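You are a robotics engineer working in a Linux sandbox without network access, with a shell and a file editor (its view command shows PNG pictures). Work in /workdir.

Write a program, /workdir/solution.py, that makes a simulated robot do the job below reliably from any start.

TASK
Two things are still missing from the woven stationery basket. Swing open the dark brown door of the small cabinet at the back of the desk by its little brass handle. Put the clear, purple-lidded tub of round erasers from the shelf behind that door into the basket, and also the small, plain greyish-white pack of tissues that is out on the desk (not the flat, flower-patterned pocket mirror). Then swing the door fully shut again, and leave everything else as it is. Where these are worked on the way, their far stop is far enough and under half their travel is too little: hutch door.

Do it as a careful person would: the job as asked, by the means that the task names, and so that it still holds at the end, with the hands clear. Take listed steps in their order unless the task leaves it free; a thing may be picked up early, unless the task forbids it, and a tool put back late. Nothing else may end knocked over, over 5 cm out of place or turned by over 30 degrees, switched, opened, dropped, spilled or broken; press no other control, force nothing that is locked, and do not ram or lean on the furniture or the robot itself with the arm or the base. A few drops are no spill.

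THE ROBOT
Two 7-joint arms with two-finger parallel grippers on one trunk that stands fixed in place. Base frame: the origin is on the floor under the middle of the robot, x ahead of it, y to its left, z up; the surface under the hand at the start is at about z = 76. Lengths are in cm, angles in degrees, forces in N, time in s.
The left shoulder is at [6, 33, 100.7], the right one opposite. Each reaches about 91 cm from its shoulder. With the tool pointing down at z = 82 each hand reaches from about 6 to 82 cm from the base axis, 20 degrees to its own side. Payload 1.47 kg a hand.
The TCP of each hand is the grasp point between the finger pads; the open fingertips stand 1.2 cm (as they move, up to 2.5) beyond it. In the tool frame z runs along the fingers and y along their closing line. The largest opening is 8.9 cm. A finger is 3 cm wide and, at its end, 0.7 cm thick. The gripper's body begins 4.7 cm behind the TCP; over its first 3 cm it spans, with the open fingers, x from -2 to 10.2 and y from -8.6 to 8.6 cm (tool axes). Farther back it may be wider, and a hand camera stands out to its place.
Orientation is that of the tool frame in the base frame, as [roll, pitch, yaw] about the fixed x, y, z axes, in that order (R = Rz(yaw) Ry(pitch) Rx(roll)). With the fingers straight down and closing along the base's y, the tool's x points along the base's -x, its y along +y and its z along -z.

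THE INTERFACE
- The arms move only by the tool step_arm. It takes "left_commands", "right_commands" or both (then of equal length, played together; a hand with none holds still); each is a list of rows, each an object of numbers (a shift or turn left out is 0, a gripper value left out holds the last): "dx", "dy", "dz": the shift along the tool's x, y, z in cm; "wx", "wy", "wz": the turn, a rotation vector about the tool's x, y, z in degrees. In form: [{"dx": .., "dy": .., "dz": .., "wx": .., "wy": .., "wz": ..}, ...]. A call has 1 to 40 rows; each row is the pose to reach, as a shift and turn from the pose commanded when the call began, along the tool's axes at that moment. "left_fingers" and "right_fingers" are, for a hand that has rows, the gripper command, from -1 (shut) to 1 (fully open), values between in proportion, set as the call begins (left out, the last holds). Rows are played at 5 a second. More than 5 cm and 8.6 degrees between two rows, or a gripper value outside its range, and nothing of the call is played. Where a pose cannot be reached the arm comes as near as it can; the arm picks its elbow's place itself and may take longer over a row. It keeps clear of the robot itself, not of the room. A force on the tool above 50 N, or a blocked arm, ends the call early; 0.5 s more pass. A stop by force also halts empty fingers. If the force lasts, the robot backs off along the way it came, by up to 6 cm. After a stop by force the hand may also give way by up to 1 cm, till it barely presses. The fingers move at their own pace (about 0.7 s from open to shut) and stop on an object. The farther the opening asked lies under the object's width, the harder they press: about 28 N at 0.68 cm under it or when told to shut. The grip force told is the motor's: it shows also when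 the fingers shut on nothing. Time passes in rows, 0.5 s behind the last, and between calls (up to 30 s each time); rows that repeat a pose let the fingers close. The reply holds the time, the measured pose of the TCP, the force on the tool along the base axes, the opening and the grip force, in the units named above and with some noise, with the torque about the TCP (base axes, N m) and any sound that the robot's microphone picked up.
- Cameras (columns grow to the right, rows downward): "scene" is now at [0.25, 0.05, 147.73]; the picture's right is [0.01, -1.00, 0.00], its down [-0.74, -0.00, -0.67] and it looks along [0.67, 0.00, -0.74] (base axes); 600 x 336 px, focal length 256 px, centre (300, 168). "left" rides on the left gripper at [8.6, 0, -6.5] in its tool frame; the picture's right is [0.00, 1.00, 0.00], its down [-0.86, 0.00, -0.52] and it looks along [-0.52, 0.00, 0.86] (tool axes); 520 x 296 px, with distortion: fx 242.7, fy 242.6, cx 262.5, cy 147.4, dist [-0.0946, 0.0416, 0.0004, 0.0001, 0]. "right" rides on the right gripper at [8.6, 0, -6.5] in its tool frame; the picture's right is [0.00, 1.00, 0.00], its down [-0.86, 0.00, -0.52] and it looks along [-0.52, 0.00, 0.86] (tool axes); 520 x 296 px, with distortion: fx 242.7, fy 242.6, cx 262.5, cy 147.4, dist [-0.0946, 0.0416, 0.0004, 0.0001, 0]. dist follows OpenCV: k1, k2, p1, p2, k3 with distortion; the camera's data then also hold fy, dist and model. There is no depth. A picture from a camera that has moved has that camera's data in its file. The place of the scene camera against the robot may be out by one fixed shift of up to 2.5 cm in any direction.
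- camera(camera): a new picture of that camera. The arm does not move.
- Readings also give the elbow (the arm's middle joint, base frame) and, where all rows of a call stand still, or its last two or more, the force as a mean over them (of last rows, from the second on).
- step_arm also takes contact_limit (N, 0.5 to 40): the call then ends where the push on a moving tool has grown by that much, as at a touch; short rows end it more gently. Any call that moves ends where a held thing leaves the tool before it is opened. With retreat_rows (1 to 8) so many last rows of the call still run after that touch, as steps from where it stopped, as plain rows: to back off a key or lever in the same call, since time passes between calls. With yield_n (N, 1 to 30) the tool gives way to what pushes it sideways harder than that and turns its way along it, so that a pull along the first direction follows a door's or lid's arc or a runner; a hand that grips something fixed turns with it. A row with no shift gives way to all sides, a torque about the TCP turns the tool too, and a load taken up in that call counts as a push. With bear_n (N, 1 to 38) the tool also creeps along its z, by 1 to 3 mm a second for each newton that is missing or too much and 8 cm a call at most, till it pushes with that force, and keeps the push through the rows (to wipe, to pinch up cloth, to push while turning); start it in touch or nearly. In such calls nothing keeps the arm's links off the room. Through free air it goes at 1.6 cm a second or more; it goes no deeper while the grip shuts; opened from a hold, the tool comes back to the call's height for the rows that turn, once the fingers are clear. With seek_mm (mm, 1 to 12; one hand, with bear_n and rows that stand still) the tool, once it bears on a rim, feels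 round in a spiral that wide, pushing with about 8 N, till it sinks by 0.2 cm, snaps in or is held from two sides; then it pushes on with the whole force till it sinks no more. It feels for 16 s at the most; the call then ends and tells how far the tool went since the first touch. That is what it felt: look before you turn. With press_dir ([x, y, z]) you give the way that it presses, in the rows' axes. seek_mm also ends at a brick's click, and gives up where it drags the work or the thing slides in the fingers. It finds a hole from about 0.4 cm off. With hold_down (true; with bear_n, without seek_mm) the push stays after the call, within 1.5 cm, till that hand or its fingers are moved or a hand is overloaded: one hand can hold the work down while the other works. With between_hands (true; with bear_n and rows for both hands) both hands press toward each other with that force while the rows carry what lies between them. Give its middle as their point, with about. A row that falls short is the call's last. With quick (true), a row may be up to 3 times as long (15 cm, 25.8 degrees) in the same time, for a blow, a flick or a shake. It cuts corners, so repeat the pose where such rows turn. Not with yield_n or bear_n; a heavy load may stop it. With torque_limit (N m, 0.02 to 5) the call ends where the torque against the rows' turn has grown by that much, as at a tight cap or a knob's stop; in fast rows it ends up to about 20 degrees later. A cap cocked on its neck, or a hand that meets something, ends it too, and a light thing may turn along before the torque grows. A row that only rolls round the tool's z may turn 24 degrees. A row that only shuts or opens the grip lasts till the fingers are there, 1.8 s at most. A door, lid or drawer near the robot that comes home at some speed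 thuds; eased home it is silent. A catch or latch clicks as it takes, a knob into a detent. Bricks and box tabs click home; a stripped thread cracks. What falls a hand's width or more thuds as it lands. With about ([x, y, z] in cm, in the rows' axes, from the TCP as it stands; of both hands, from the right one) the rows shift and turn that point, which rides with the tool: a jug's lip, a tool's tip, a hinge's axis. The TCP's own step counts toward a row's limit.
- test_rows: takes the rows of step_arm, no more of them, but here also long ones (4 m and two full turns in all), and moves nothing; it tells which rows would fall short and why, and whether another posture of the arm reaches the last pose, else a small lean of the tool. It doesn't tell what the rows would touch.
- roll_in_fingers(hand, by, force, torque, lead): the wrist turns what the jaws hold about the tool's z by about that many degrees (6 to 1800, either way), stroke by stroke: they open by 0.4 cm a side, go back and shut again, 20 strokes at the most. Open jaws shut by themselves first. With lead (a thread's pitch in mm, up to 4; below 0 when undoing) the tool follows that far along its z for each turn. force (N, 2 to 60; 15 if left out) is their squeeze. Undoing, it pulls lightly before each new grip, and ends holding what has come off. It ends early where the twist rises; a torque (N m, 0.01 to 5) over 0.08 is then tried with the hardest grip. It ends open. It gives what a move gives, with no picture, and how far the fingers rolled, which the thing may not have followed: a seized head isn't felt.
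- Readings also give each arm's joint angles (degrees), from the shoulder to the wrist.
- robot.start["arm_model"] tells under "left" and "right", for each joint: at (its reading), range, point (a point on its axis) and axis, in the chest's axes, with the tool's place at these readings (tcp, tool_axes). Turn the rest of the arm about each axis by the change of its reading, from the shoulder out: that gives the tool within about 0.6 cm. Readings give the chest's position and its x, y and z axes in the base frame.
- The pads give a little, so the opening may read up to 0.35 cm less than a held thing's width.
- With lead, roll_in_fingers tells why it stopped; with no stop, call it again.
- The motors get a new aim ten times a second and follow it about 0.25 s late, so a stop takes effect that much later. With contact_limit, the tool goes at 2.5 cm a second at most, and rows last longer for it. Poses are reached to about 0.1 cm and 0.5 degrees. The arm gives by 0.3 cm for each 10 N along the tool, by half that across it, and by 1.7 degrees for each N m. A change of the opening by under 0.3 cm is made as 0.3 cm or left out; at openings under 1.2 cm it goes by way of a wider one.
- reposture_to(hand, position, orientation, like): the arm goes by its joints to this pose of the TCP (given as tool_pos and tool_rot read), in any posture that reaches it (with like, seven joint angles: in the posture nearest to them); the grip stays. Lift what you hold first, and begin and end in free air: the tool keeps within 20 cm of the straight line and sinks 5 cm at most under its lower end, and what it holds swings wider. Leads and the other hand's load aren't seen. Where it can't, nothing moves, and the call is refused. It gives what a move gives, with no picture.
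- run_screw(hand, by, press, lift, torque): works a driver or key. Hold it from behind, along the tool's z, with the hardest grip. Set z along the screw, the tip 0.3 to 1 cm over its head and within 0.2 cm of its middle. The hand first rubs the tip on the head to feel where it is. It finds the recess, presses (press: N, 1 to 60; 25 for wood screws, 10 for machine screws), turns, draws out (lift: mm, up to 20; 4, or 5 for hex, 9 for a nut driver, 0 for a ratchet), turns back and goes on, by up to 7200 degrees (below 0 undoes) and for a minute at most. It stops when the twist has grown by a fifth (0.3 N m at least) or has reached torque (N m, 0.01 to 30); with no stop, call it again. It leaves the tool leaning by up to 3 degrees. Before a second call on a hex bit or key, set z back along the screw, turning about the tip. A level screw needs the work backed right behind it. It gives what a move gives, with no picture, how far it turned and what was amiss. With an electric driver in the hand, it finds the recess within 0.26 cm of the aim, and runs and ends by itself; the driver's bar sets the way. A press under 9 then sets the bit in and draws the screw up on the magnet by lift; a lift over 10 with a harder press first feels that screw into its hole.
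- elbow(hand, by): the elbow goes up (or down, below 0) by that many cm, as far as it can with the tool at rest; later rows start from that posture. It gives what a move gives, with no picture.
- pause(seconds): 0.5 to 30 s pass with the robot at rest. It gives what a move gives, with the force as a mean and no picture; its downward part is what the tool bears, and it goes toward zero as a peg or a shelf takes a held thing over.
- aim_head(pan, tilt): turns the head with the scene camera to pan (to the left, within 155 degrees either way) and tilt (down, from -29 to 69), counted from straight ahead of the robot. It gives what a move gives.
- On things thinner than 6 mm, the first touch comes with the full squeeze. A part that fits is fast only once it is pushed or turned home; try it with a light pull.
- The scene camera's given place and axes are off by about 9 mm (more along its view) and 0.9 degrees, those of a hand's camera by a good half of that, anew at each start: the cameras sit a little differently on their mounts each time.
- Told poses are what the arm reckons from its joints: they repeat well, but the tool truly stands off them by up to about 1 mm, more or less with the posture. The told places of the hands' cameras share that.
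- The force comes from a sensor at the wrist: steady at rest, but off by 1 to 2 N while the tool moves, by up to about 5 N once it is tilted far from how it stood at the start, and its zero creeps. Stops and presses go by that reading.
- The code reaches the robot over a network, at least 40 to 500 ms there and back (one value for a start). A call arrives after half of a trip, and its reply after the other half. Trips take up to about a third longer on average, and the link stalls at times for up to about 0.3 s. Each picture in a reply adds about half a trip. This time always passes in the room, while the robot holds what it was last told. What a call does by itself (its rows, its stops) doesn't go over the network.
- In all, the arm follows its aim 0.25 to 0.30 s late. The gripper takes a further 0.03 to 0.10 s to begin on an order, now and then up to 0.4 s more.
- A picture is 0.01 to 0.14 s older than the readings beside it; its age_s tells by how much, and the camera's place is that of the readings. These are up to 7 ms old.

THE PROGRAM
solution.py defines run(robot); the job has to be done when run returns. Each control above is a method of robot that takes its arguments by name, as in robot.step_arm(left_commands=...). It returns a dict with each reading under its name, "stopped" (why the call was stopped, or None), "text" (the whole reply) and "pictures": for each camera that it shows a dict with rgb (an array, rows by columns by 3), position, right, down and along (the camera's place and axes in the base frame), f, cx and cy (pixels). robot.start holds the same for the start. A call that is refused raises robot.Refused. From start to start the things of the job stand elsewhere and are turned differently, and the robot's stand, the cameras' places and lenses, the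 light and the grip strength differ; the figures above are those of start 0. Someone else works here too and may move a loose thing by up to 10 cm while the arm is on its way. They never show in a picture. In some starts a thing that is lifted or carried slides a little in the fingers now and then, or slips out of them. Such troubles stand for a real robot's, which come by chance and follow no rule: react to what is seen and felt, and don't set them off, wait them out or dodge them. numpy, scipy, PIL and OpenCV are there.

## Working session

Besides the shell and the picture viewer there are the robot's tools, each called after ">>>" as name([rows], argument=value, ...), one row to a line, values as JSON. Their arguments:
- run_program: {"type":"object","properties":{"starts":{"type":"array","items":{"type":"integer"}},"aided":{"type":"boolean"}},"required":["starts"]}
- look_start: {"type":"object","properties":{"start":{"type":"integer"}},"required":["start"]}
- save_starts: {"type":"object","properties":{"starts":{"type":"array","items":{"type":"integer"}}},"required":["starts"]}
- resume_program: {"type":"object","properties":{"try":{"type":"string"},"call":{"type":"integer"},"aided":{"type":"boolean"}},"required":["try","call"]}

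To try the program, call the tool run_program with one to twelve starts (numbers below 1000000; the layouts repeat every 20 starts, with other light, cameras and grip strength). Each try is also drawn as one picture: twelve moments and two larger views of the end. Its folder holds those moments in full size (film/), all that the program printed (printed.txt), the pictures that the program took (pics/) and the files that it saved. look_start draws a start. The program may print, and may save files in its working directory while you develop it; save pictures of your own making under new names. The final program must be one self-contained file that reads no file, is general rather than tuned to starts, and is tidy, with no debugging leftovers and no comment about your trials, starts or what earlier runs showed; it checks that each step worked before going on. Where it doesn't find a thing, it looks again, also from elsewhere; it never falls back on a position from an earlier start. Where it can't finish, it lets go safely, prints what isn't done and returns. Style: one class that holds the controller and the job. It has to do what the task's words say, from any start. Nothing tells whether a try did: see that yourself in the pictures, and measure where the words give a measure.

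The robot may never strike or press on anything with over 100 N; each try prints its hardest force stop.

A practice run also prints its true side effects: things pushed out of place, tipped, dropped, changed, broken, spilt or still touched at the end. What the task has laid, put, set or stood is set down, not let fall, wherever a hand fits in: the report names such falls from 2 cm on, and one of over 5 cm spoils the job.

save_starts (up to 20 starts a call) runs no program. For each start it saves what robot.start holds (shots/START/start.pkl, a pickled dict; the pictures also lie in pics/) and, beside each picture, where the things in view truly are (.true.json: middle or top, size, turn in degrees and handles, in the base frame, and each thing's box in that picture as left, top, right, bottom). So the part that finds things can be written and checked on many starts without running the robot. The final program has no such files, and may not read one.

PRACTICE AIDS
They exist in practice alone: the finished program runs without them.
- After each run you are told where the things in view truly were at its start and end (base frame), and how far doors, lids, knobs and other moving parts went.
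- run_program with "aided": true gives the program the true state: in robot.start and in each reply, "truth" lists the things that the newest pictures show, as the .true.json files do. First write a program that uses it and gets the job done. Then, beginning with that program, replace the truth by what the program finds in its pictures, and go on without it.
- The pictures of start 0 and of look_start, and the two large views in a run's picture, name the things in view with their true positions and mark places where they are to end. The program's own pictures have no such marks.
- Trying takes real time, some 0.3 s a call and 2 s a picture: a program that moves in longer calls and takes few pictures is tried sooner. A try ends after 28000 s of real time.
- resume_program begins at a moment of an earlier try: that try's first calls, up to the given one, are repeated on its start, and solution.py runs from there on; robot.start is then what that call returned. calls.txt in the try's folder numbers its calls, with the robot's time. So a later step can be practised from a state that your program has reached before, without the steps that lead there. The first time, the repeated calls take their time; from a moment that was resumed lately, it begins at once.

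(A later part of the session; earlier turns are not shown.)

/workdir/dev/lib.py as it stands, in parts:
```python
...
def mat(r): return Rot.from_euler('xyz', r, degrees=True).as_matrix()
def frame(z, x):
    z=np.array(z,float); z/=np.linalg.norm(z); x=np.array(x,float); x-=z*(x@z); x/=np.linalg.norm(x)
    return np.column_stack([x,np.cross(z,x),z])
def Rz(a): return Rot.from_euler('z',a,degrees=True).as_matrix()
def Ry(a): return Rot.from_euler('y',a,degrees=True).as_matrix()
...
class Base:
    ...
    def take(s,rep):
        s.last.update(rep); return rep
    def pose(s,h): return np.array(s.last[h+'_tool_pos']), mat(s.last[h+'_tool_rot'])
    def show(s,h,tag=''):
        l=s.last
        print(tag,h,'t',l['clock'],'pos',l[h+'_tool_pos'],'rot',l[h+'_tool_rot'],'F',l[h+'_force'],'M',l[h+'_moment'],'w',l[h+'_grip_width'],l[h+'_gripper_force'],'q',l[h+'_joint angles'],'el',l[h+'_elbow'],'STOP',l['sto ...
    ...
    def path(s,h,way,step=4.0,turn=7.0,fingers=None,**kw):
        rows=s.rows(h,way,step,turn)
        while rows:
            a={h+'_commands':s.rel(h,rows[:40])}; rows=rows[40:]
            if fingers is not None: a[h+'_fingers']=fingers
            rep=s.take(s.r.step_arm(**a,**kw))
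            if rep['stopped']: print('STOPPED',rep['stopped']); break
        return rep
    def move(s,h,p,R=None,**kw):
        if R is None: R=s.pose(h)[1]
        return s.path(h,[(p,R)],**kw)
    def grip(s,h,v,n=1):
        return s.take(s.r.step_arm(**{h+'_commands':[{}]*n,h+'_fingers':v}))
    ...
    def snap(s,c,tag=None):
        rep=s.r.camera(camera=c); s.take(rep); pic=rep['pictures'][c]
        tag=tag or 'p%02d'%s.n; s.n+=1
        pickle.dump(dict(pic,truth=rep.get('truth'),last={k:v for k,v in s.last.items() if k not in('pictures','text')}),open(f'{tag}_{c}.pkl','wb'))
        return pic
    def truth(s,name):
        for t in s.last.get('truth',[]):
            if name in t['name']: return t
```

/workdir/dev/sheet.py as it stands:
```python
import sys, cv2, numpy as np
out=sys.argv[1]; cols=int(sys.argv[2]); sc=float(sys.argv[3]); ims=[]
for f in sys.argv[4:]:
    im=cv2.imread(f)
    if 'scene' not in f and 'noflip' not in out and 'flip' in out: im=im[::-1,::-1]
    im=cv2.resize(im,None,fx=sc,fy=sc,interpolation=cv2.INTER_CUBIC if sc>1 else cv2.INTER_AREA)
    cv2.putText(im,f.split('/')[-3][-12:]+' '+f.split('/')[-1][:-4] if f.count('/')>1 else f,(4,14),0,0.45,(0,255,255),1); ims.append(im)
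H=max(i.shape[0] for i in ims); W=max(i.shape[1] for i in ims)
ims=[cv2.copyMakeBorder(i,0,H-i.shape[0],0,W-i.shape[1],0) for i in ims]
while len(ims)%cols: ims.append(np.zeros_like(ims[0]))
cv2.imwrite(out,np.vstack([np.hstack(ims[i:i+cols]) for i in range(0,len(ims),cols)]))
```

View /workdir/pics/flip_a.png

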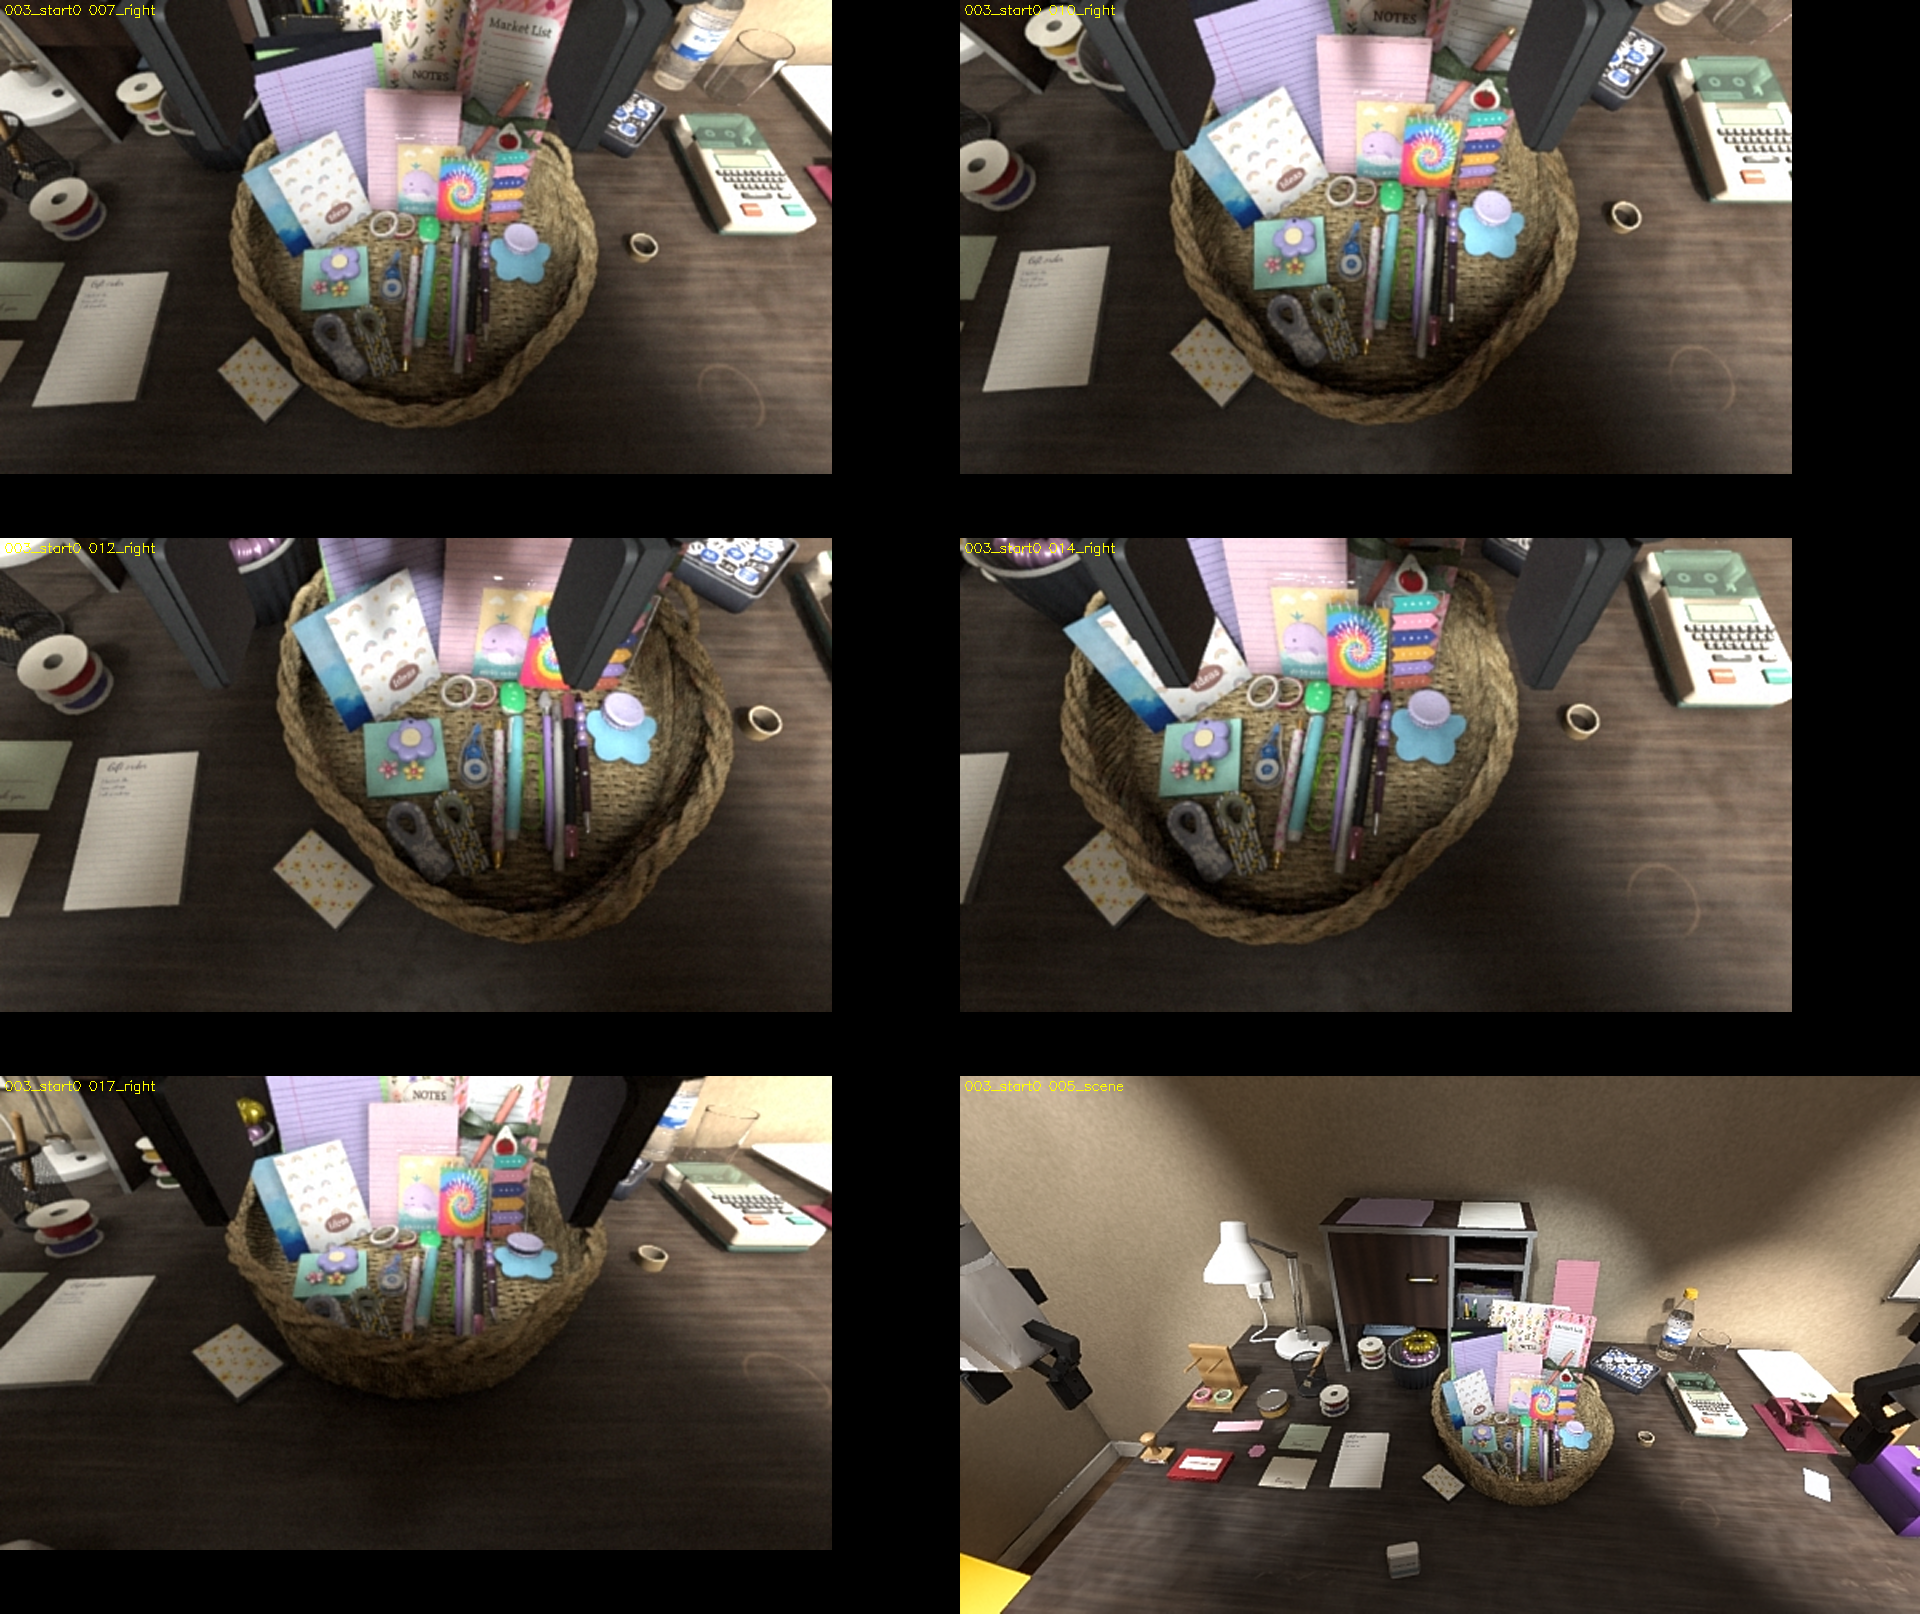

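View /workdir/pics/flip_b.png

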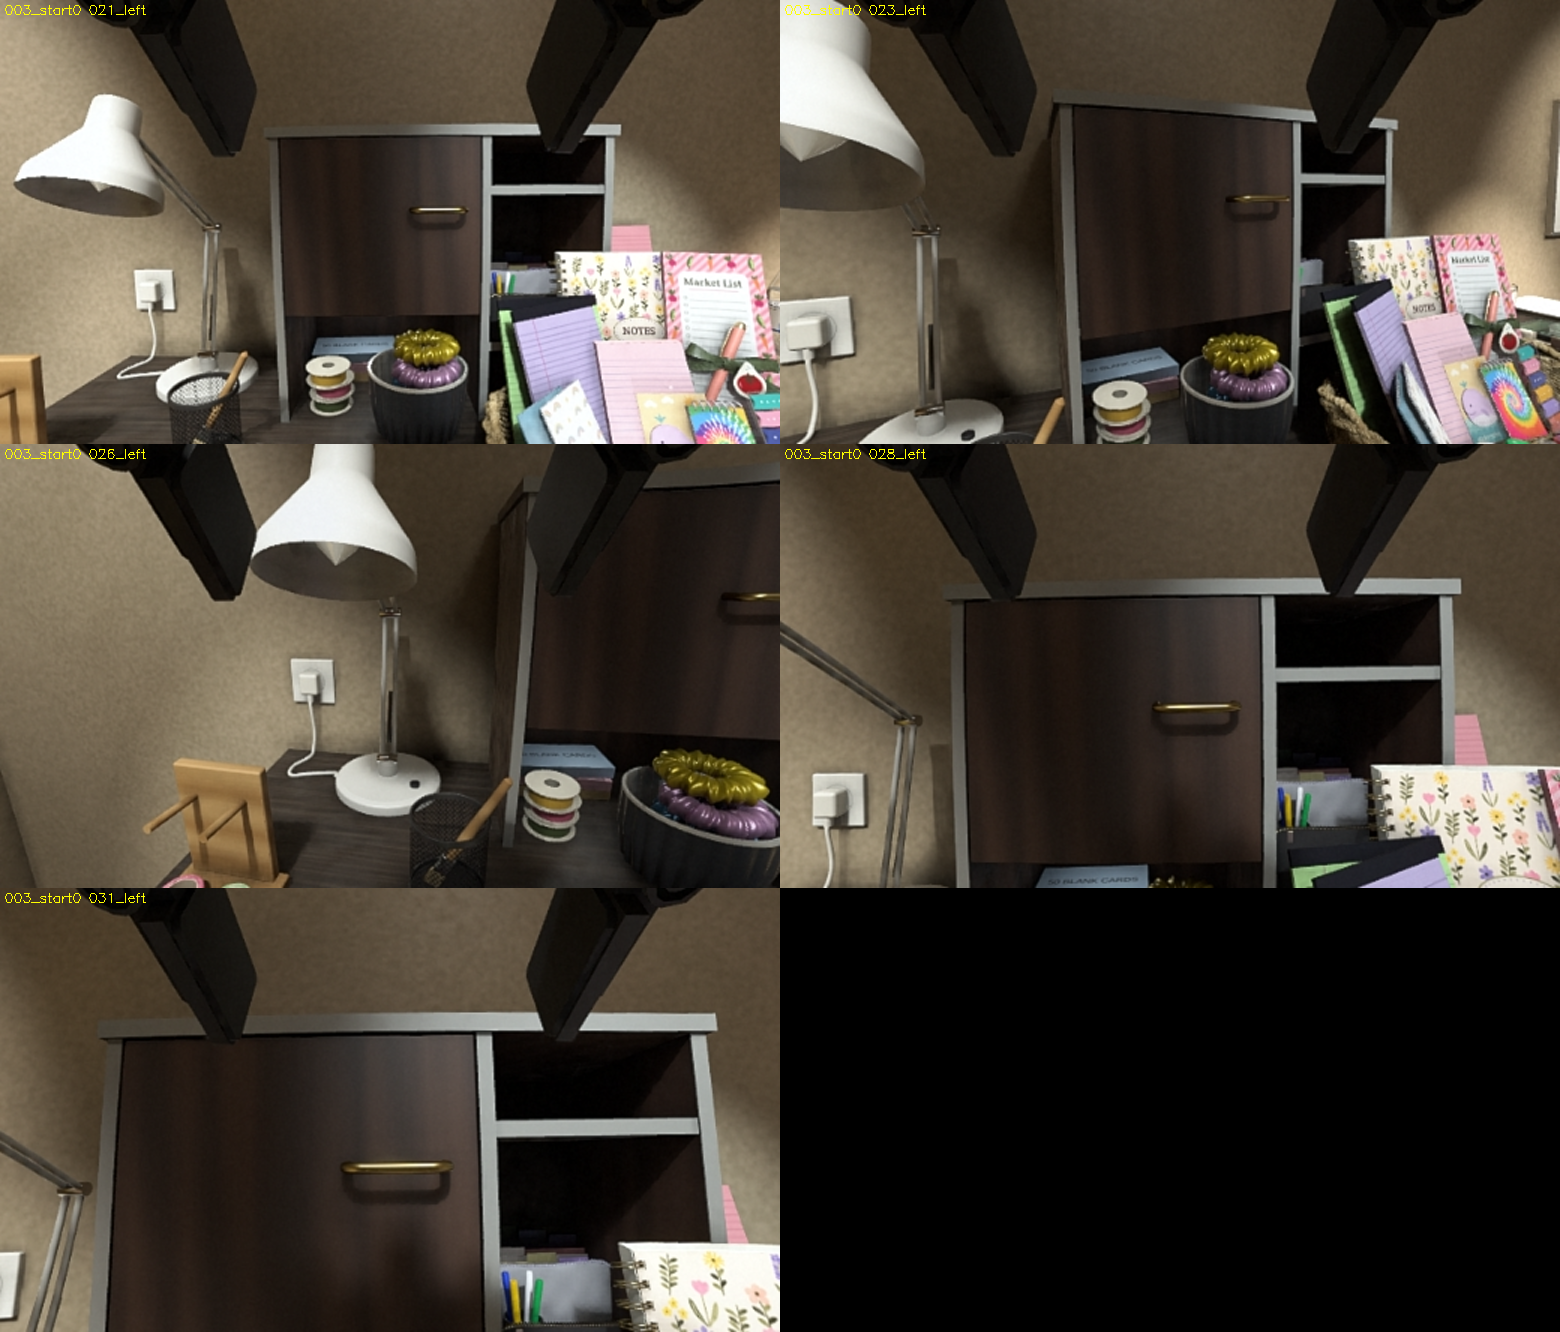

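```bash
cd /workdir/dev; python3 -c "
import pickle,glob
th={}
for f in sorted(glob.glob('../runs/003_start0/p*.pkl')):
    for t in pickle.load(open(f,'rb'))['truth']: th[t['name']]=t
for n,t in th.items(): print({k:v for k,v in t.items() if k not in('box','boxes','moves','shut_open','now')})
"
```

```text
{'name': 'hutch door', 'centre': [89.6, 21.1, 104.5], 'handles': [[86.1, 13.5, 107.0]], 'axis': [0.0, 0.0, -1.0], 'pivot': [88.9, 34.8, 97.0]}
{'name': 'woven basket', 'centre': [68.3, -10.5, 80.9], 'size': [41.1, 39.3, 9.8], 'yaw': -90.0, 'tilt': 0, 'foot_top_z': [76.0, 85.8], 'handles': [[79.8, -28.2, 85.2], [78.5, 8.3, 84.2]]}
{'name': 'mini tissue pack', 'centre': [35.7, 10.6, 79.7], 'size': [5.2, 2.2, 7.5], 'yaw': -75.0, 'tilt': 0, 'foot_top_z': [76.0, 83.5]}
{'name': 'lemon print bag clip lever', 'centre': [57.7, -6.8, 78.1], 'axis': [-0.35, 0.94, 0.0], 'pivot': [57.6, -6.9, 78.0]}
{'name': 'grey floral bag clip lever', 'centre': [57.0, -3.2, 78.1], 'axis': [-0.58, 0.82, 0.0], 'pivot': [56.9, -3.2, 78.0]}
{'name': 'lemon print bag clip', 'centre': [58.0, -6.7, 77.5], 'size': [3.4, 7.5, 1.1], 'yaw': -69.0, 'tilt': 0, 'foot_top_z': [76.9, 78.0]}
{'name': 'long marker cap', 'centre': [57.1, -16.8, 77.5], 'size': [1.2, 1.2, 2.9], 'yaw': 83.0, 'tilt': 90, 'foot_top_z': [76.9, 78.1]}
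{'name': 'teal highlighter', 'centre': [62.9, -12.0, 77.6], 'size': [1.3, 1.3, 11.3], 'yaw': 82.0, 'tilt': 90, 'foot_top_z': [76.9, 78.2]}
{'name': 'floral click pen', 'centre': [61.6, -10.6, 77.4], 'size': [1.2, 1.0, 13.5], 'yaw': 85.0, 'tilt': 90, 'foot_top_z': [76.9, 77.9]}
{'name': 'lilac crystal pen', 'centre': [60.5, -15.2, 77.4], 'size': [0.7, 0.7, 8.1], 'yaw': 85.0, 'tilt': 89, 'foot_top_z': [76.9, 77.8]}
{'name': 'grey floral bag clip', 'centre': [57.2, -3.0, 77.5], 'size': [3.4, 7.5, 1.1], 'yaw': -55.0, 'tilt': 0, 'foot_top_z': [76.9, 78.0]}
{'name': 'yellow flower magnet', 'centre': [63.6, -2.6, 78.3], 'size': [2.0, 2.0, 1.0], 'yaw': -90.0, 'tilt': 0, 'foot_top_z': [77.8, 78.8]}
{'name': 'correction tape supply reel', 'centre': [64.1, -8.4, 77.5], 'axis': [0.0, 0.0, 1.0], 'pivot': [64.1, -8.4, 77.5]}
{'name': 'white pencil', 'centre': [62.5, -16.3, 77.4], 'size': [0.9, 0.9, 15.9], 'yaw': 83.0, 'tilt': 90, 'foot_top_z': [76.9, 77.8]}
{'name': 'correction tape', 'centre': [65.7, -8.3, 77.5], 'size': [3.1, 6.8, 1.2], 'yaw': -88.0, 'tilt': 0, 'foot_top_z': [76.9, 78.1]}
{'name': 'tomato gift tag', 'centre': [78.4, -21.6, 87.0], 'axis': [-0.96, 0.29, 0.04], 'pivot': [78.5, -21.4, 88.9]}
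{'name': 'coral pen', 'centre': [79.9, -20.1, 87.5], 'size': [5.6, 12.0, 1.1], 'yaw': -107.0, 'tilt': 74, 'foot_top_z': [81.6, 93.4]}
{'name': 'purple legal pad', 'centre': [79.3, -1.6, 86.3], 'size': [12.9, 19.9, 0.5], 'yaw': -68.0, 'tilt': 67, 'foot_top_z': [76.9, 95.6]}
{'name': 'market list pad', 'centre': [80.5, -20.6, 89.3], 'size': [11.3, 24.9, 2.7], 'yaw': -107.0, 'tilt': 74, 'foot_top_z': [76.9, 101.6]}
{'name': 'floral notebook cover', 'centre': [83.9, -12.2, 89.0], 'handles': [[82.7, -21.4, 89.0]], 'axis': [-0.27, 0.03, -0.96], 'pivot': [85.7, -3.0, 88.8]}
{'name': 'pink lined pad', 'centre': [78.7, -10.5, 83.7], 'size': [10.7, 14.7, 0.7], 'yaw': -92.0, 'tilt': 64, 'foot_top_z': [76.9, 90.5]}
{'name': 'pink flower magnet', 'centre': [63.8, -0.2, 78.3], 'size': [2.0, 2.0, 1.0], 'yaw': -90.0, 'tilt': 0, 'foot_top_z': [77.8, 78.8]}
{'name': 'blue pocket notebook cover', 'centre': [73.2, 2.3, 82.1], 'handles': [[75.8, -1.1, 82.1]], 'axis': [-0.4, -0.32, -0.86], 'pivot': [70.5, 5.7, 82.1]}
{'name': 'flower charm', 'centre': [66.8, -2.3, 78.5], 'size': [4.8, 4.5, 1.2], 'yaw': -90.0, 'tilt': 0, 'foot_top_z': [77.8, 79.1]}
{'name': 'blue pocket notebook', 'centre': [73.3, 2.4, 82.0], 'size': [8.6, 11.7, 0.2], 'yaw': -52.0, 'tilt': 59, 'foot_top_z': [76.9, 87.1]}
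{'name': 'rainbow pocket notebook cover', 'centre': [74.4, -0.3, 82.2], 'handles': [[77.1, -3.7, 82.2]], 'axis': [-0.37, -0.31, -0.88], 'pivot': [71.5, 3.0, 82.2]}
{'name': 'rainbow pocket notebook', 'centre': [74.5, -0.3, 82.1], 'size': [8.7, 11.7, 0.2], 'yaw': -50.0, 'tilt': 61, 'foot_top_z': [76.9, 87.3]}
{'name': 'mint sticky note pad', 'centre': [65.4, -1.7, 77.4], 'size': [7.6, 7.6, 0.9], 'yaw': -85.0, 'tilt': 0, 'foot_top_z': [76.9, 77.8]}
{'name': 'black twin marker', 'centre': [63.6, -17.6, 77.5], 'size': [1.1, 1.1, 15.8], 'yaw': 83.0, 'tilt': 90, 'foot_top_z': [77.0, 78.1]}
{'name': 'beaded pen', 'centre': [65.5, -19.2, 77.5], 'size': [1.0, 1.0, 15.0], 'yaw': 85.0, 'tilt': 90, 'foot_top_z': [76.9, 78.0]}
{'name': 'giant paper clip', 'centre': [63.4, -14.0, 77.1], 'size': [3.1, 10.2, 0.4], 'yaw': -90.0, 'tilt': 0, 'foot_top_z': [76.9, 77.2]}
{'name': 'page flag dispenser', 'centre': [76.4, -22.1, 81.4], 'size': [4.9, 10.4, 3.0], 'yaw': -84.0, 'tilt': 69, 'foot_top_z': [76.0, 86.8]}
{'name': 'floral pocket mirror', 'centre': [54.1, 5.5, 76.5], 'size': [8.5, 5.6, 0.9], 'yaw': -130.0, 'tilt': 0, 'foot_top_z': [76.0, 76.9]}
{'name': 'order pad', 'centre': [58.5, 24.0, 76.4], 'size': [10.5, 14.8, 0.8], 'yaw': -86.0, 'tilt': 0, 'foot_top_z': [76.0, 76.8]}
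{'name': 'cream note card', 'centre': [54.0, 39.0, 76.1], 'size': [10.0, 7.5, 0.1], 'yaw': -90.0, 'tilt': 0, 'foot_top_z': [76.0, 76.1]}
{'name': 'green note card', 'centre': [64.0, 39.0, 76.1], 'size': [10.0, 7.5, 0.1], 'yaw': -90.0, 'tilt': 0, 'foot_top_z': [76.0, 76.1]}
{'name': 'red ribbon spool', 'centre': [74.8, 34.7, 79.3], 'size': [6.8, 6.8, 2.2], 'yaw': -90.0, 'tilt': 0, 'foot_top_z': [78.2, 80.4]}
{'name': 'paste brush', 'centre': [81.0, 41.1, 83.6], 'size': [1.8, 1.1, 15.5], 'yaw': -90.0, 'tilt': 28, 'foot_top_z': [76.4, 90.9]}
{'name': 'purple ribbon spool', 'centre': [74.5, 35.0, 77.1], 'size': [6.8, 6.8, 2.2], 'yaw': -90.0, 'tilt': 0, 'foot_top_z': [76.0, 78.2]}
{'name': 'paste tin lid', 'centre': [72.5, 50.0, 79.3], 'size': [7.4, 7.4, 0.5], 'yaw': -90.0, 'tilt': 0, 'foot_top_z': [79.1, 79.6]}
{'name': 'paper flower', 'centre': [59.0, 48.5, 76.0], 'size': [3.6, 3.1, 0.1], 'yaw': -80.0, 'tilt': 0, 'foot_top_z': [76.0, 76.1]}
{'name': 'pen pot', 'centre': [81.0, 43.0, 80.9], 'size': [8.0, 8.0, 9.8], 'yaw': -90.0, 'tilt': 0, 'foot_top_z': [76.0, 85.8]}
{'name': 'paste tin', 'centre': [72.5, 50.0, 77.5], 'size': [7.2, 7.2, 3.0], 'yaw': -90.0, 'tilt': 0, 'foot_top_z': [76.0, 79.0]}
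{'name': 'ink pad lid', 'centre': [53.4, 58.0, 77.5], 'handles': [[49.8, 58.0, 77.3]], 'axis': [0.0, 1.0, 0.0], 'pivot': [57.0, 58.0, 77.0]}
{'name': 'pink card offcut', 'centre': [66.0, 56.5, 76.0], 'size': [11.0, 3.0, 0.1], 'yaw': -82.0, 'tilt': 0, 'foot_top_z': [76.0, 76.1]}
{'name': 'ink pad', 'centre': [53.4, 58.0, 76.7], 'size': [11.0, 7.2, 1.4], 'yaw': -90.0, 'tilt': 0, 'foot_top_z': [76.0, 77.3]}
{'name': 'sage washi tape', 'centre': [73.2, 63.5, 78.3], 'size': [4.2, 4.2, 1.5], 'yaw': -90.0, 'tilt': 0, 'foot_top_z': [77.6, 79.1]}
{'name': 'wrapping cloth', 'centre': [100.0, 22.8, 118.4], 'corners': [[109.9, 32.5, 118.4], [90.0, 33.2, 118.4], [89.4, 13.5, 118.4], [109.3, 12.8, 118.6]], 'top_z': 118.6, 'own_corners': [[90.0, 33.2, 118.4], [89.4, 13.5, 118.4], [109.3, 12.8, 118.6], [109.9, 32.5, 118.4]], 'lies_open': 1.0}
{'name': 'yellow satin scrunchie', 'centre': [89.4, 15.0, 87.4], 'size': [9.0, 9.0, 2.4], 'yaw': -10.0, 'tilt': 0, 'foot_top_z': [86.2, 88.6]}
{'name': 'pink satin scrunchie', 'centre': [87.3, 15.1, 85.0], 'size': [9.0, 9.0, 2.4], 'yaw': -30.0, 'tilt': 0, 'foot_top_z': [83.8, 86.2]}
{'name': 'green legal pad', 'centre': [81.7, -0.9, 86.2], 'size': [13.6, 19.8, 0.5], 'yaw': -85.0, 'tilt': 68, 'foot_top_z': [76.9, 95.6]}
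{'name': 'black zip pouch', 'centre': [90.6, -1.9, 91.2], 'size': [15.5, 2.5, 6.6], 'yaw': -90.0, 'tilt': 0, 'foot_top_z': [87.9, 94.5]}
{'name': 'letter sheet', 'centre': [99.7, -2.0, 118.4], 'corners': [[109.2, -9.4, 118.4], [109.2, 5.4, 118.4], [90.2, 5.4, 118.4], [90.2, -9.4, 118.4]], 'top_z': 118.5, 'own_corners': [[90.2, 5.4, 118.4], [90.2, -9.4, 118.4], [109.2, -9.4, 118.4], [109.2, 5.4, 118.4]], 'lies_open': 1.0}
{'name': 'yellow mini pen', 'centre': [95.6, 2.6, 92.3], 'size': [0.7, 0.7, 8.0], 'yaw': -90.0, 'tilt': 9, 'foot_top_z': [88.3, 96.4]}
{'name': 'green mini pen', 'centre': [95.6, 1.1, 92.3], 'size': [0.7, 0.7, 8.0], 'yaw': -90.0, 'tilt': 9, 'foot_top_z': [88.3, 96.4]}
```

```bash
cd /workdir/dev; cat > e2.py <<'E'

def run(robot):
    b=Base(robot)
    D=mat([180,0,180])
    b.move('right',[30,-40,120],D)
    b.take(robot.aim_head(pan=10,tilt=30))
    t=b.truth('hutch door') or [t for t in robot.start['truth'] if 'hutch' in t['name']][0]
    H=np.array(t['handles'][0]); P=np.array(t['pivot']); P[2]=H[2]
    b.move('left',[55,H[1]+8,112],Ry(-60)@D); b.show('left')
    def tool(psi,pitch=0): return Rz(-psi)@Ry(pitch)@frame([1,0,0],[0,-1,0])
    R=tool(10)
    b.move('left',H-14*R[:,2],R,fingers=0.0); b.show('left'); b.snap('left')
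    b.move('left',H-6*R[:,2],R); b.show('left'); b.snap('left')
    b.move('left',H-0.8*R[:,2],R,contact_limit=6); b.show('left'); b.snap('left')
    b.grip('left',-1); b.show('left'); b.snap('left')
    for a0,a1 in((0,4),(4,10),(10,30),(30,55),(55,80)):
        way=[]
        for a in np.linspace(a0,a1,6)[1:]:
            R=tool(10+a*0.45); way.append((P+Rz(-a)@(H-P)-0.8*R[:,2],R))
        rep=b.path('left',way); b.show('left',a1); print(rep['text'][-300:])
    b.snap('scene'); b.snap('left')
    b.grip('left',0); b.show('left')
    b.move('left',b.pose('left')[0]-10*R[:,2]); b.show('left'); b.snap('scene')
    b.move('left',[35,45,120]); b.show('left')
    b.move('right',[50,H[1],116],Ry(-45)@D); b.show('right'); b.snap('right')
    b.move('right',[66,H[1],114],Ry(-45)@D); b.show('right'); b.snap('right')
    b.move('right',[72,H[1],108],Ry(-55)@D); b.show('right'); b.snap('right')
E
cat lib.py e2.py > ../solution.py
```

```text
(no output)
```

>>> run_program(starts=[0], aided=true)

```text
start 0: the program ran to its end; ended at 46 s after 28 calls; force stops 0; side effects: none; picture: runs/004_start0/film.png
truly, at the start (base frame, cm): hutch door middle [89.6, 21.1, 104.5], turned to 0.0 degrees (shut 0.0, open 100.0); woven basket middle [68.3, -10.5, 80.9], turned -90.0 degrees; mini tissue pack middle [35.7, 10.6, 79.7], turned -75.0 degrees
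truly, at the end (base frame, cm): hutch door middle [75.5, 32.0, 104.5], turned to 80.9 degrees (shut 0.0, open 100.0); eraser tub middle [94.0, 22.0, 97.0], turned -90.0 degrees; woven basket middle [68.3, -10.5, 80.9], turned -90.0 degrees; mini tissue pack middle [35.7, 10.6, 79.7], turned -75.0 degrees; eraser tub lid middle [94.0, 22.0, 100.8], turned -90.0 degrees; round yellow eraser middle [94.0, 22.0, 98.7], turned -90.0 degrees; round teal eraser middle [94.0, 22.0, 97.6], turned -90.0 degrees; round purple eraser middle [94.0, 22.0, 96.5], turned -90.0 degrees; round orange eraser middle [94.0, 22.0, 95.4], turned -90.0 degrees; yellow satin scrunchie middle [89.4, 15.0, 87.4], turned -10.0 degrees; round pink eraser middle [94.0, 22.0, 94.3], turned -90.0 degrees; purple legal pad middle [79.3, -1.6, 86.3], turned -68.0 degrees; pink satin scrunchie middle [87.3, 15.1, 85.0], turned -30.0 degrees; green legal pad middle [81.7, -0.9, 86.2], turned -85.0 degrees; blue pocket notebook cover middle [73.2, 2.3, 82.1], turned to -0.0 degrees (shut 0.0, open 175.0); rainbow pocket notebook cover middle [74.4, -0.3, 82.2], turned to -0.0 degrees (shut 0.0, open 175.0)
truly, parts that move: hutch door turns from 0 (shut) to 100 (open) degrees: 0 at the start, 0 to 81 on the way, 80.9 at the end; blue pocket notebook cover turns from 0 (shut) to 175 (open) degrees: -0 at the start, -0 to -0 on the way, -0 at the end; rainbow pocket notebook cover turns from 0 (shut) to 175 (open) degrees: -0 at the start, -0 to -0 on the way, -0 at the end; grey floral bag clip lever turns from 0 (shut) to 20 (open) degrees: -0 at the start, -0 to -0 on the way, -0 at the end; ink pad lid turns from 0 (shut) to 178 (open) degrees: -0 at the start, -0 to -0 on the way, -0 at the end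; lemon print bag clip lever turns from 0 (shut) to 20 (open) degrees: -0 at the start, -0 to -0 on the way, -0 at the end
 -22.7, 115.1, -161.2]
right_elbow: [-4.59, -48.58, 123.7]
left joints allow a turn about the tool's z of: [190.0, -220.0]
chest position: [0.01, -0.0, 100.69]
chest axes: [[1.0, 0.0001, -0.0001], [-0.0001, 1.0, 0.0], [0.0001, 0.0, 1.0]]
head pan, tilt: [9.9, 29.9]
55 left t 26.3 pos [69.07, 25.34, 106.96] rot [-89.9, -0.1, -124.9] F [0.7, -1.5, -2.4] M [0.01, 0.04, -0.24] w 0.75 27.6 q [109.3, -82.1, -87.9, 104.8, -165.2, -0.7, -6.5] el [20.51, 58.59, 104.9] STOP None
angles: [48.3, -48.2, -27.9, 107.8, -22.7, 115.1, -161.2]
right_elbow: [-4.59, -48.58, 123.7]
left joints allow a turn about the tool's z of: [180.0, -250.0]
chest position: [0.01, -0.0, 100.69]
chest axes: [[1.0, 0.0001, -0.0001], [-0.0001, 1.0, 0.0], [0.0001, 0.0, 1.0]]
head pan, tilt: [9.9, 29.9]
80 left t 28.1 pos [66.84, 34.39, 106.96] rot [-90.2, 0.1, -135.5] F [-0.4, -0.7, -4.9] M [0.12, 0.05, -0.17] w 0.75 28.1 q [108.2, -74.1, -99.3, 88.7, -150.2, -32.2, -16.1] el [19.8, 58.4, 107.91] STOP None
angles: [48.3, -48.2, -27.9, 107.8, -22.7, 115.1, -161.2]
right_elbow: [-4.69, -48.61, 123.7]
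left joints allow a turn about the tool's z of: [180.0, -220.0]
chest position: [-0.0, -0.0, 100.69]
chest axes: [[1.0, 0.0001, -0.0001], [-0.0001, 1.0, 0.0], [0.0001, 0.0, 1.0]]
head pan, tilt: [9.9, 29.9]
 left t 31.2 pos [66.84, 34.4, 106.96] rot [-90.2, 0.1, -135.5] F [0.6, -0.1, 0.5] M [0.05, 0.05, -0.07] w 4.41 0.2 q [108.2, -74.1, -99.3, 88.6, -150.2, -32.2, -16.0] el [19.8, 58.4, 107.91] STOP None
 left t 32.8 pos [59.89, 41.61, 107.03] rot [-90.2, 0.1, -135.5] F [0.4, -0.3, 0.4] M [0.03, 0.04, -0.03] w 4.44 0.1 q [93.9, -72.0, -99.3, 95.5, -150.4, -40.3, -16.2] el [13.1, 60.7, 109.0] STOP None
 left t 35.7 pos [34.97, 45.02, 119.88] rot [-90.2, 0.1, -135.5] F [0.4, 0.1, 0.3] M [0.03, 0.03, -0.06] w 4.41 0.0 q [42.8, -60.5, -73.5, 119.6, -145.9, -59.2, -1.9] el [-8.82, 53.5, 116.39] STOP None
 right t 40.4 pos [49.98, 13.4, 116.2] rot [-179.9, 45.0, -179.9] F [-0.1, 0.8, 0.1] M [-0.1, -0.02, -0.09] w 8.87 0.1 q [56.2, 12.5, 1.8, 84.1, -42.7, 63.0, -109.1] el [12.21, -23.41, 128.21] STOP None
 right t 43.4 pos [66.0, 13.6, 114.05] rot [-179.9, 45.0, -179.9] F [0.1, 0.8, -0.2] M [-0.08, -0.02, -0.08] w 8.87 0.1 q [47.1, 38.3, -2.8, 51.4, -33.4, 60.2, -125.6] el [21.4, -16.88, 120.39] STOP None
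 right t 45.3 pos [72.0, 13.52, 107.89] rot [-179.9, 54.8, -180.0] F [0.1, 0.8, -0.3] M [-0.08, -0.01, -0.1] w 8.87 0.0 q [46.4, 44.2, -8.6, 56.5, -42.6, 43.4, -115.2] el [23.19, -16.11, 118.1] STOP None
```

```bash
cd /workdir; R=runs/004_start0; grep -E "(left|right) t " $R/printed.txt; ls $R/pics/*.png; python3 dev/sheet.py pics/a.png 3 1.15 $(ls $R/pics/*.png | tail -n +4); python3 -c "
import pickle,glob
th={}
for f in sorted(glob.glob('$R/p*.pkl')):
    for t in pickle.load(open(f,'rb'))['truth']: th[t['name']]=t
for n,t in th.items():
    if 'eraser' in n or t['centre'][2]>90: print({k:v for k,v in t.items() if k not in('box','boxes','moves','shut_open','now')})
"
```

```text
 left t 6.6 pos [54.95, 21.42, 112.04] rot [179.8, 59.9, 179.7] F [-0.4, -0.5, 0.3] M [0.01, 0.0, 0.04] w 8.87 0.0 q [44.3, -28.7, -27.6, 138.5, -78.7, 23.7, -104.2] el [0.48, 41.71, 128.59] STOP None
 left t 10.2 pos [72.42, 15.99, 107.02] rot [-89.9, 0.1, -99.7] F [0.1, -0.9, 0.4] M [0.01, 0.06, 0.11] w 4.41 0.1 q [126.5, -41.8, -101.0, 115.5, -166.8, 44.2, 38.8] el [22.19, 46.2, 121.89] STOP None
 left t 12.6 pos [80.13, 14.58, 107.15] rot [-89.7, -0.2, -100.2] F [0.1, -0.9, 0.5] M [0.0, 0.05, 0.11] w 4.41 0.1 q [142.1, -51.0, -110.8, 94.9, -168.0, 37.3, 33.5] el [27.89, 43.79, 117.71] STOP None
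 left t 16.7 pos [85.32, 13.66, 106.86] rot [-90.3, 0.0, -100.2] F [0.1, -0.6, 0.4] M [-0.01, 0.06, 0.08] w 4.41 0.0 q [152.2, -58.6, -114.8, 77.6, -166.6, 30.8, 27.2] el [31.39, 41.01, 114.1] STOP None
 left t 18.6 pos [85.32, 13.65, 106.95] rot [-90.2, 0.0, -100.1] F [0.1, -1.0, 2.7] M [-0.02, 0.05, 0.13] w 0.75 28.2 q [152.2, -58.6, -114.8, 77.6, -166.7, 30.8, 27.2] el [31.39, 41.01, 114.1] STOP None
4 left t 20.8 pos [83.87, 13.91, 106.94] rot [-89.9, 0.0, -101.9] F [1.9, -0.6, 3.3] M [0.0, 0.04, -0.16] w 0.75 28.0 q [148.6, -57.6, -112.7, 82.1, -169.5, 30.7, 29.5] el [30.61, 42.31, 114.7] STOP None
10 left t 22.6 pos [81.64, 14.5, 106.97] rot [-90.2, 0.0, -104.5] F [1.9, 0.5, 1.0] M [-0.01, 0.01, -0.16] w 0.75 27.9 q [143.4, -55.1, -110.6, 88.2, -172.4, 29.4, 33.1] el [29.08, 44.0, 115.92] STOP None
30 left t 24.4 pos [75.08, 17.99, 106.96] rot [-90.1, 0.0, -113.6] F [2.3, -0.2, -0.1] M [-0.01, 0.06, -0.19] w 0.75 28.0 q [123.4, -72.8, -91.2, 102.2, -175.0, 21.5, 12.4] el [25.8, 53.48, 109.2] STOP None
55 left t 26.3 pos [69.07, 25.34, 106.96] rot [-89.9, -0.1, -124.9] F [0.7, -1.5, -2.4] M [0.01, 0.04, -0.24] w 0.75 27.6 q [109.3, -82.1, -87.9, 104.8, -165.2, -0.7, -6.5] el [20.51, 58.59, 104.9] STOP None
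80 left t 28.1 pos [66.84, 34.39, 106.96] rot [-90.2, 0.1, -135.5] F [-0.4, -0.7, -4.9] M [0.12, 0.05, -0.17] w 0.75 28.1 q [108.2, -74.1, -99.3, 88.7, -150.2, -32.2, -16.1] el [19.8, 58.4, 107.91] STOP None
 left t 31.2 pos [66.84, 34.4, 106.96] rot [-90.2, 0.1, -135.5] F [0.6, -0.1, 0.5] M [0.05, 0.05, -0.07] w 4.41 0.2 q [108.2, -74.1, -99.3, 88.6, -150.2, -32.2, -16.0] el [19.8, 58.4, 107.91] STOP None
 left t 32.8 pos [59.89, 41.61, 107.03] rot [-90.2, 0.1, -135.5] F [0.4, -0.3, 0.4] M [0.03, 0.04, -0.03] w 4.44 0.1 q [93.9, -72.0, -99.3, 95.5, -150.4, -40.3, -16.2] el [13.1, 60.7, 109.0] STOP None
 left t 35.7 pos [34.97, 45.02, 119.88] rot [-90.2, 0.1, -135.5] F [0.4, 0.1, 0.3] M [0.03, 0.03, -0.06] w 4.41 0.0 q [42.8, -60.5, -73.5, 119.6, -145.9, -59.2, -1.9] el [-8.82, 53.5, 116.39] STOP None
 right t 40.4 pos [49.98, 13.4, 116.2] rot [-179.9, 45.0, -179.9] F [-0.1, 0.8, 0.1] M [-0.1, -0.02, -0.09] w 8.87 0.1 q [56.2, 12.5, 1.8, 84.1, -42.7, 63.0, -109.1] el [12.21, -23.41, 128.21] STOP None
 right t 43.4 pos [66.0, 13.6, 114.05] rot [-179.9, 45.0, -179.9] F [0.1, 0.8, -0.2] M [-0.08, -0.02, -0.08] w 8.87 0.1 q [47.1, 38.3, -2.8, 51.4, -33.4, 60.2, -125.6] el [21.4, -16.88, 120.39] STOP None
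 right t 45.3 pos [72.0, 13.52, 107.89] rot [-179.9, 54.8, -180.0] F [0.1, 0.8, -0.3] M [-0.08, -0.01, -0.1] w 8.87 0.0 q [46.4, 44.2, -8.6, 56.5, -42.6, 43.4, -115.2] el [23.19, -16.11, 118.1] STOP None
runs/004_start0/pics/000_left.png
runs/004_start0/pics/000_right.png
runs/004_start0/pics/000_scene.png
runs/004_start0/pics/006_left.png
runs/004_start0/pics/009_left.png
runs/004_start0/pics/011_left.png
runs/004_start0/pics/014_left.png
runs/004_start0/pics/021_scene.png
runs/004_start0/pics/022_left.png
runs/004_start0/pics/025_scene.png
runs/004_start0/pics/029_right.png
runs/004_start0/pics/031_right.png
runs/004_start0/pics/033_right.png
{'name': 'hutch door', 'centre': [75.5, 32.0, 104.5], 'handles': [[67.5, 34.2, 107.0]], 'axis': [0.0, 0.0, -1.0], 'pivot': [88.9, 34.8, 97.0]}
{'name': 'yellow mini pen', 'centre': [95.6, 2.6, 92.3], 'size': [0.7, 0.7, 8.0], 'yaw': -90.0, 'tilt': 9, 'foot_top_z': [88.3, 96.4]}
{'name': 'black zip pouch', 'centre': [90.6, -1.9, 91.2], 'size': [15.5, 2.5, 6.6], 'yaw': -90.0, 'tilt': 0, 'foot_top_z': [87.9, 94.5]}
{'name': 'wrapping cloth', 'centre': [100.0, 22.8, 118.4], 'corners': [[109.9, 32.5, 118.4], [90.0, 33.2, 118.4], [89.4, 13.5, 118.4], [109.3, 12.8, 118.6]], 'top_z': 118.6, 'own_corners': [[90.0, 33.2, 118.4], [89.4, 13.5, 118.4], [109.3, 12.8, 118.6], [109.9, 32.5, 118.4]], 'lies_open': 1.0}
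{'name': 'green mini pen', 'centre': [95.6, 1.1, 92.3], 'size': [0.7, 0.7, 8.0], 'yaw': -90.0, 'tilt': 9, 'foot_top_z': [88.3, 96.4]}
{'name': 'blue mini pen', 'centre': [97.2, 2.6, 92.3], 'size': [0.7, 0.7, 8.0], 'yaw': -90.0, 'tilt': 9, 'foot_top_z': [88.3, 96.4]}
{'name': 'small pen cup', 'centre': [96.4, 1.9, 90.2], 'size': [3.6, 3.5, 4.5], 'yaw': -90.0, 'tilt': 0, 'foot_top_z': [87.9, 92.5]}
{'name': 'letter sheet', 'centre': [99.7, -2.0, 118.4], 'corners': [[109.2, -9.4, 118.4], [109.2, 5.4, 118.4], [90.2, 5.4, 118.4], [90.2, -9.4, 118.4]], 'top_z': 118.5, 'own_corners': [[90.2, 5.4, 118.4], [90.2, -9.4, 118.4], [109.2, -9.4, 118.4], [109.2, 5.4, 118.4]], 'lies_open': 1.0}
{'name': 'mesh zip wallet', 'centre': [101.5, -2.0, 91.8], 'size': [15.5, 2.3, 7.8], 'yaw': -90.0, 'tilt': 0, 'foot_top_z': [87.9, 95.7]}
{'name': 'eraser tub', 'centre': [94.0, 22.0, 97.0], 'size': [4.8, 4.7, 7.2], 'yaw': -90.0, 'tilt': 0, 'foot_top_z': [93.3, 100.6]}
{'name': 'eraser tub lid', 'centre': [94.0, 22.0, 100.8], 'size': [5.0, 5.0, 0.4], 'yaw': -90.0, 'tilt': 0, 'foot_top_z': [100.6, 101.0]}
{'name': 'round yellow eraser', 'centre': [94.0, 22.0, 98.7], 'size': [3.2, 3.2, 1.1], 'yaw': -90.0, 'tilt': 0, 'foot_top_z': [98.1, 99.2]}
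{'name': 'round teal eraser', 'centre': [94.0, 22.0, 97.6], 'size': [3.2, 3.2, 1.1], 'yaw': -90.0, 'tilt': 0, 'foot_top_z': [97.0, 98.1]}
{'name': 'round purple eraser', 'centre': [94.0, 22.0, 96.5], 'size': [3.2, 3.2, 1.1], 'yaw': -90.0, 'tilt': 0, 'foot_top_z': [95.9, 97.0]}
{'name': 'round orange eraser', 'centre': [94.0, 22.0, 95.4], 'size': [3.2, 3.2, 1.1], 'yaw': -90.0, 'tilt': 0, 'foot_top_z': [94.8, 95.9]}
{'name': 'round pink eraser', 'centre': [94.0, 22.0, 94.3], 'size': [3.2, 3.2, 1.1], 'yaw': -90.0, 'tilt': 0, 'foot_top_z': [93.7, 94.8]}
```

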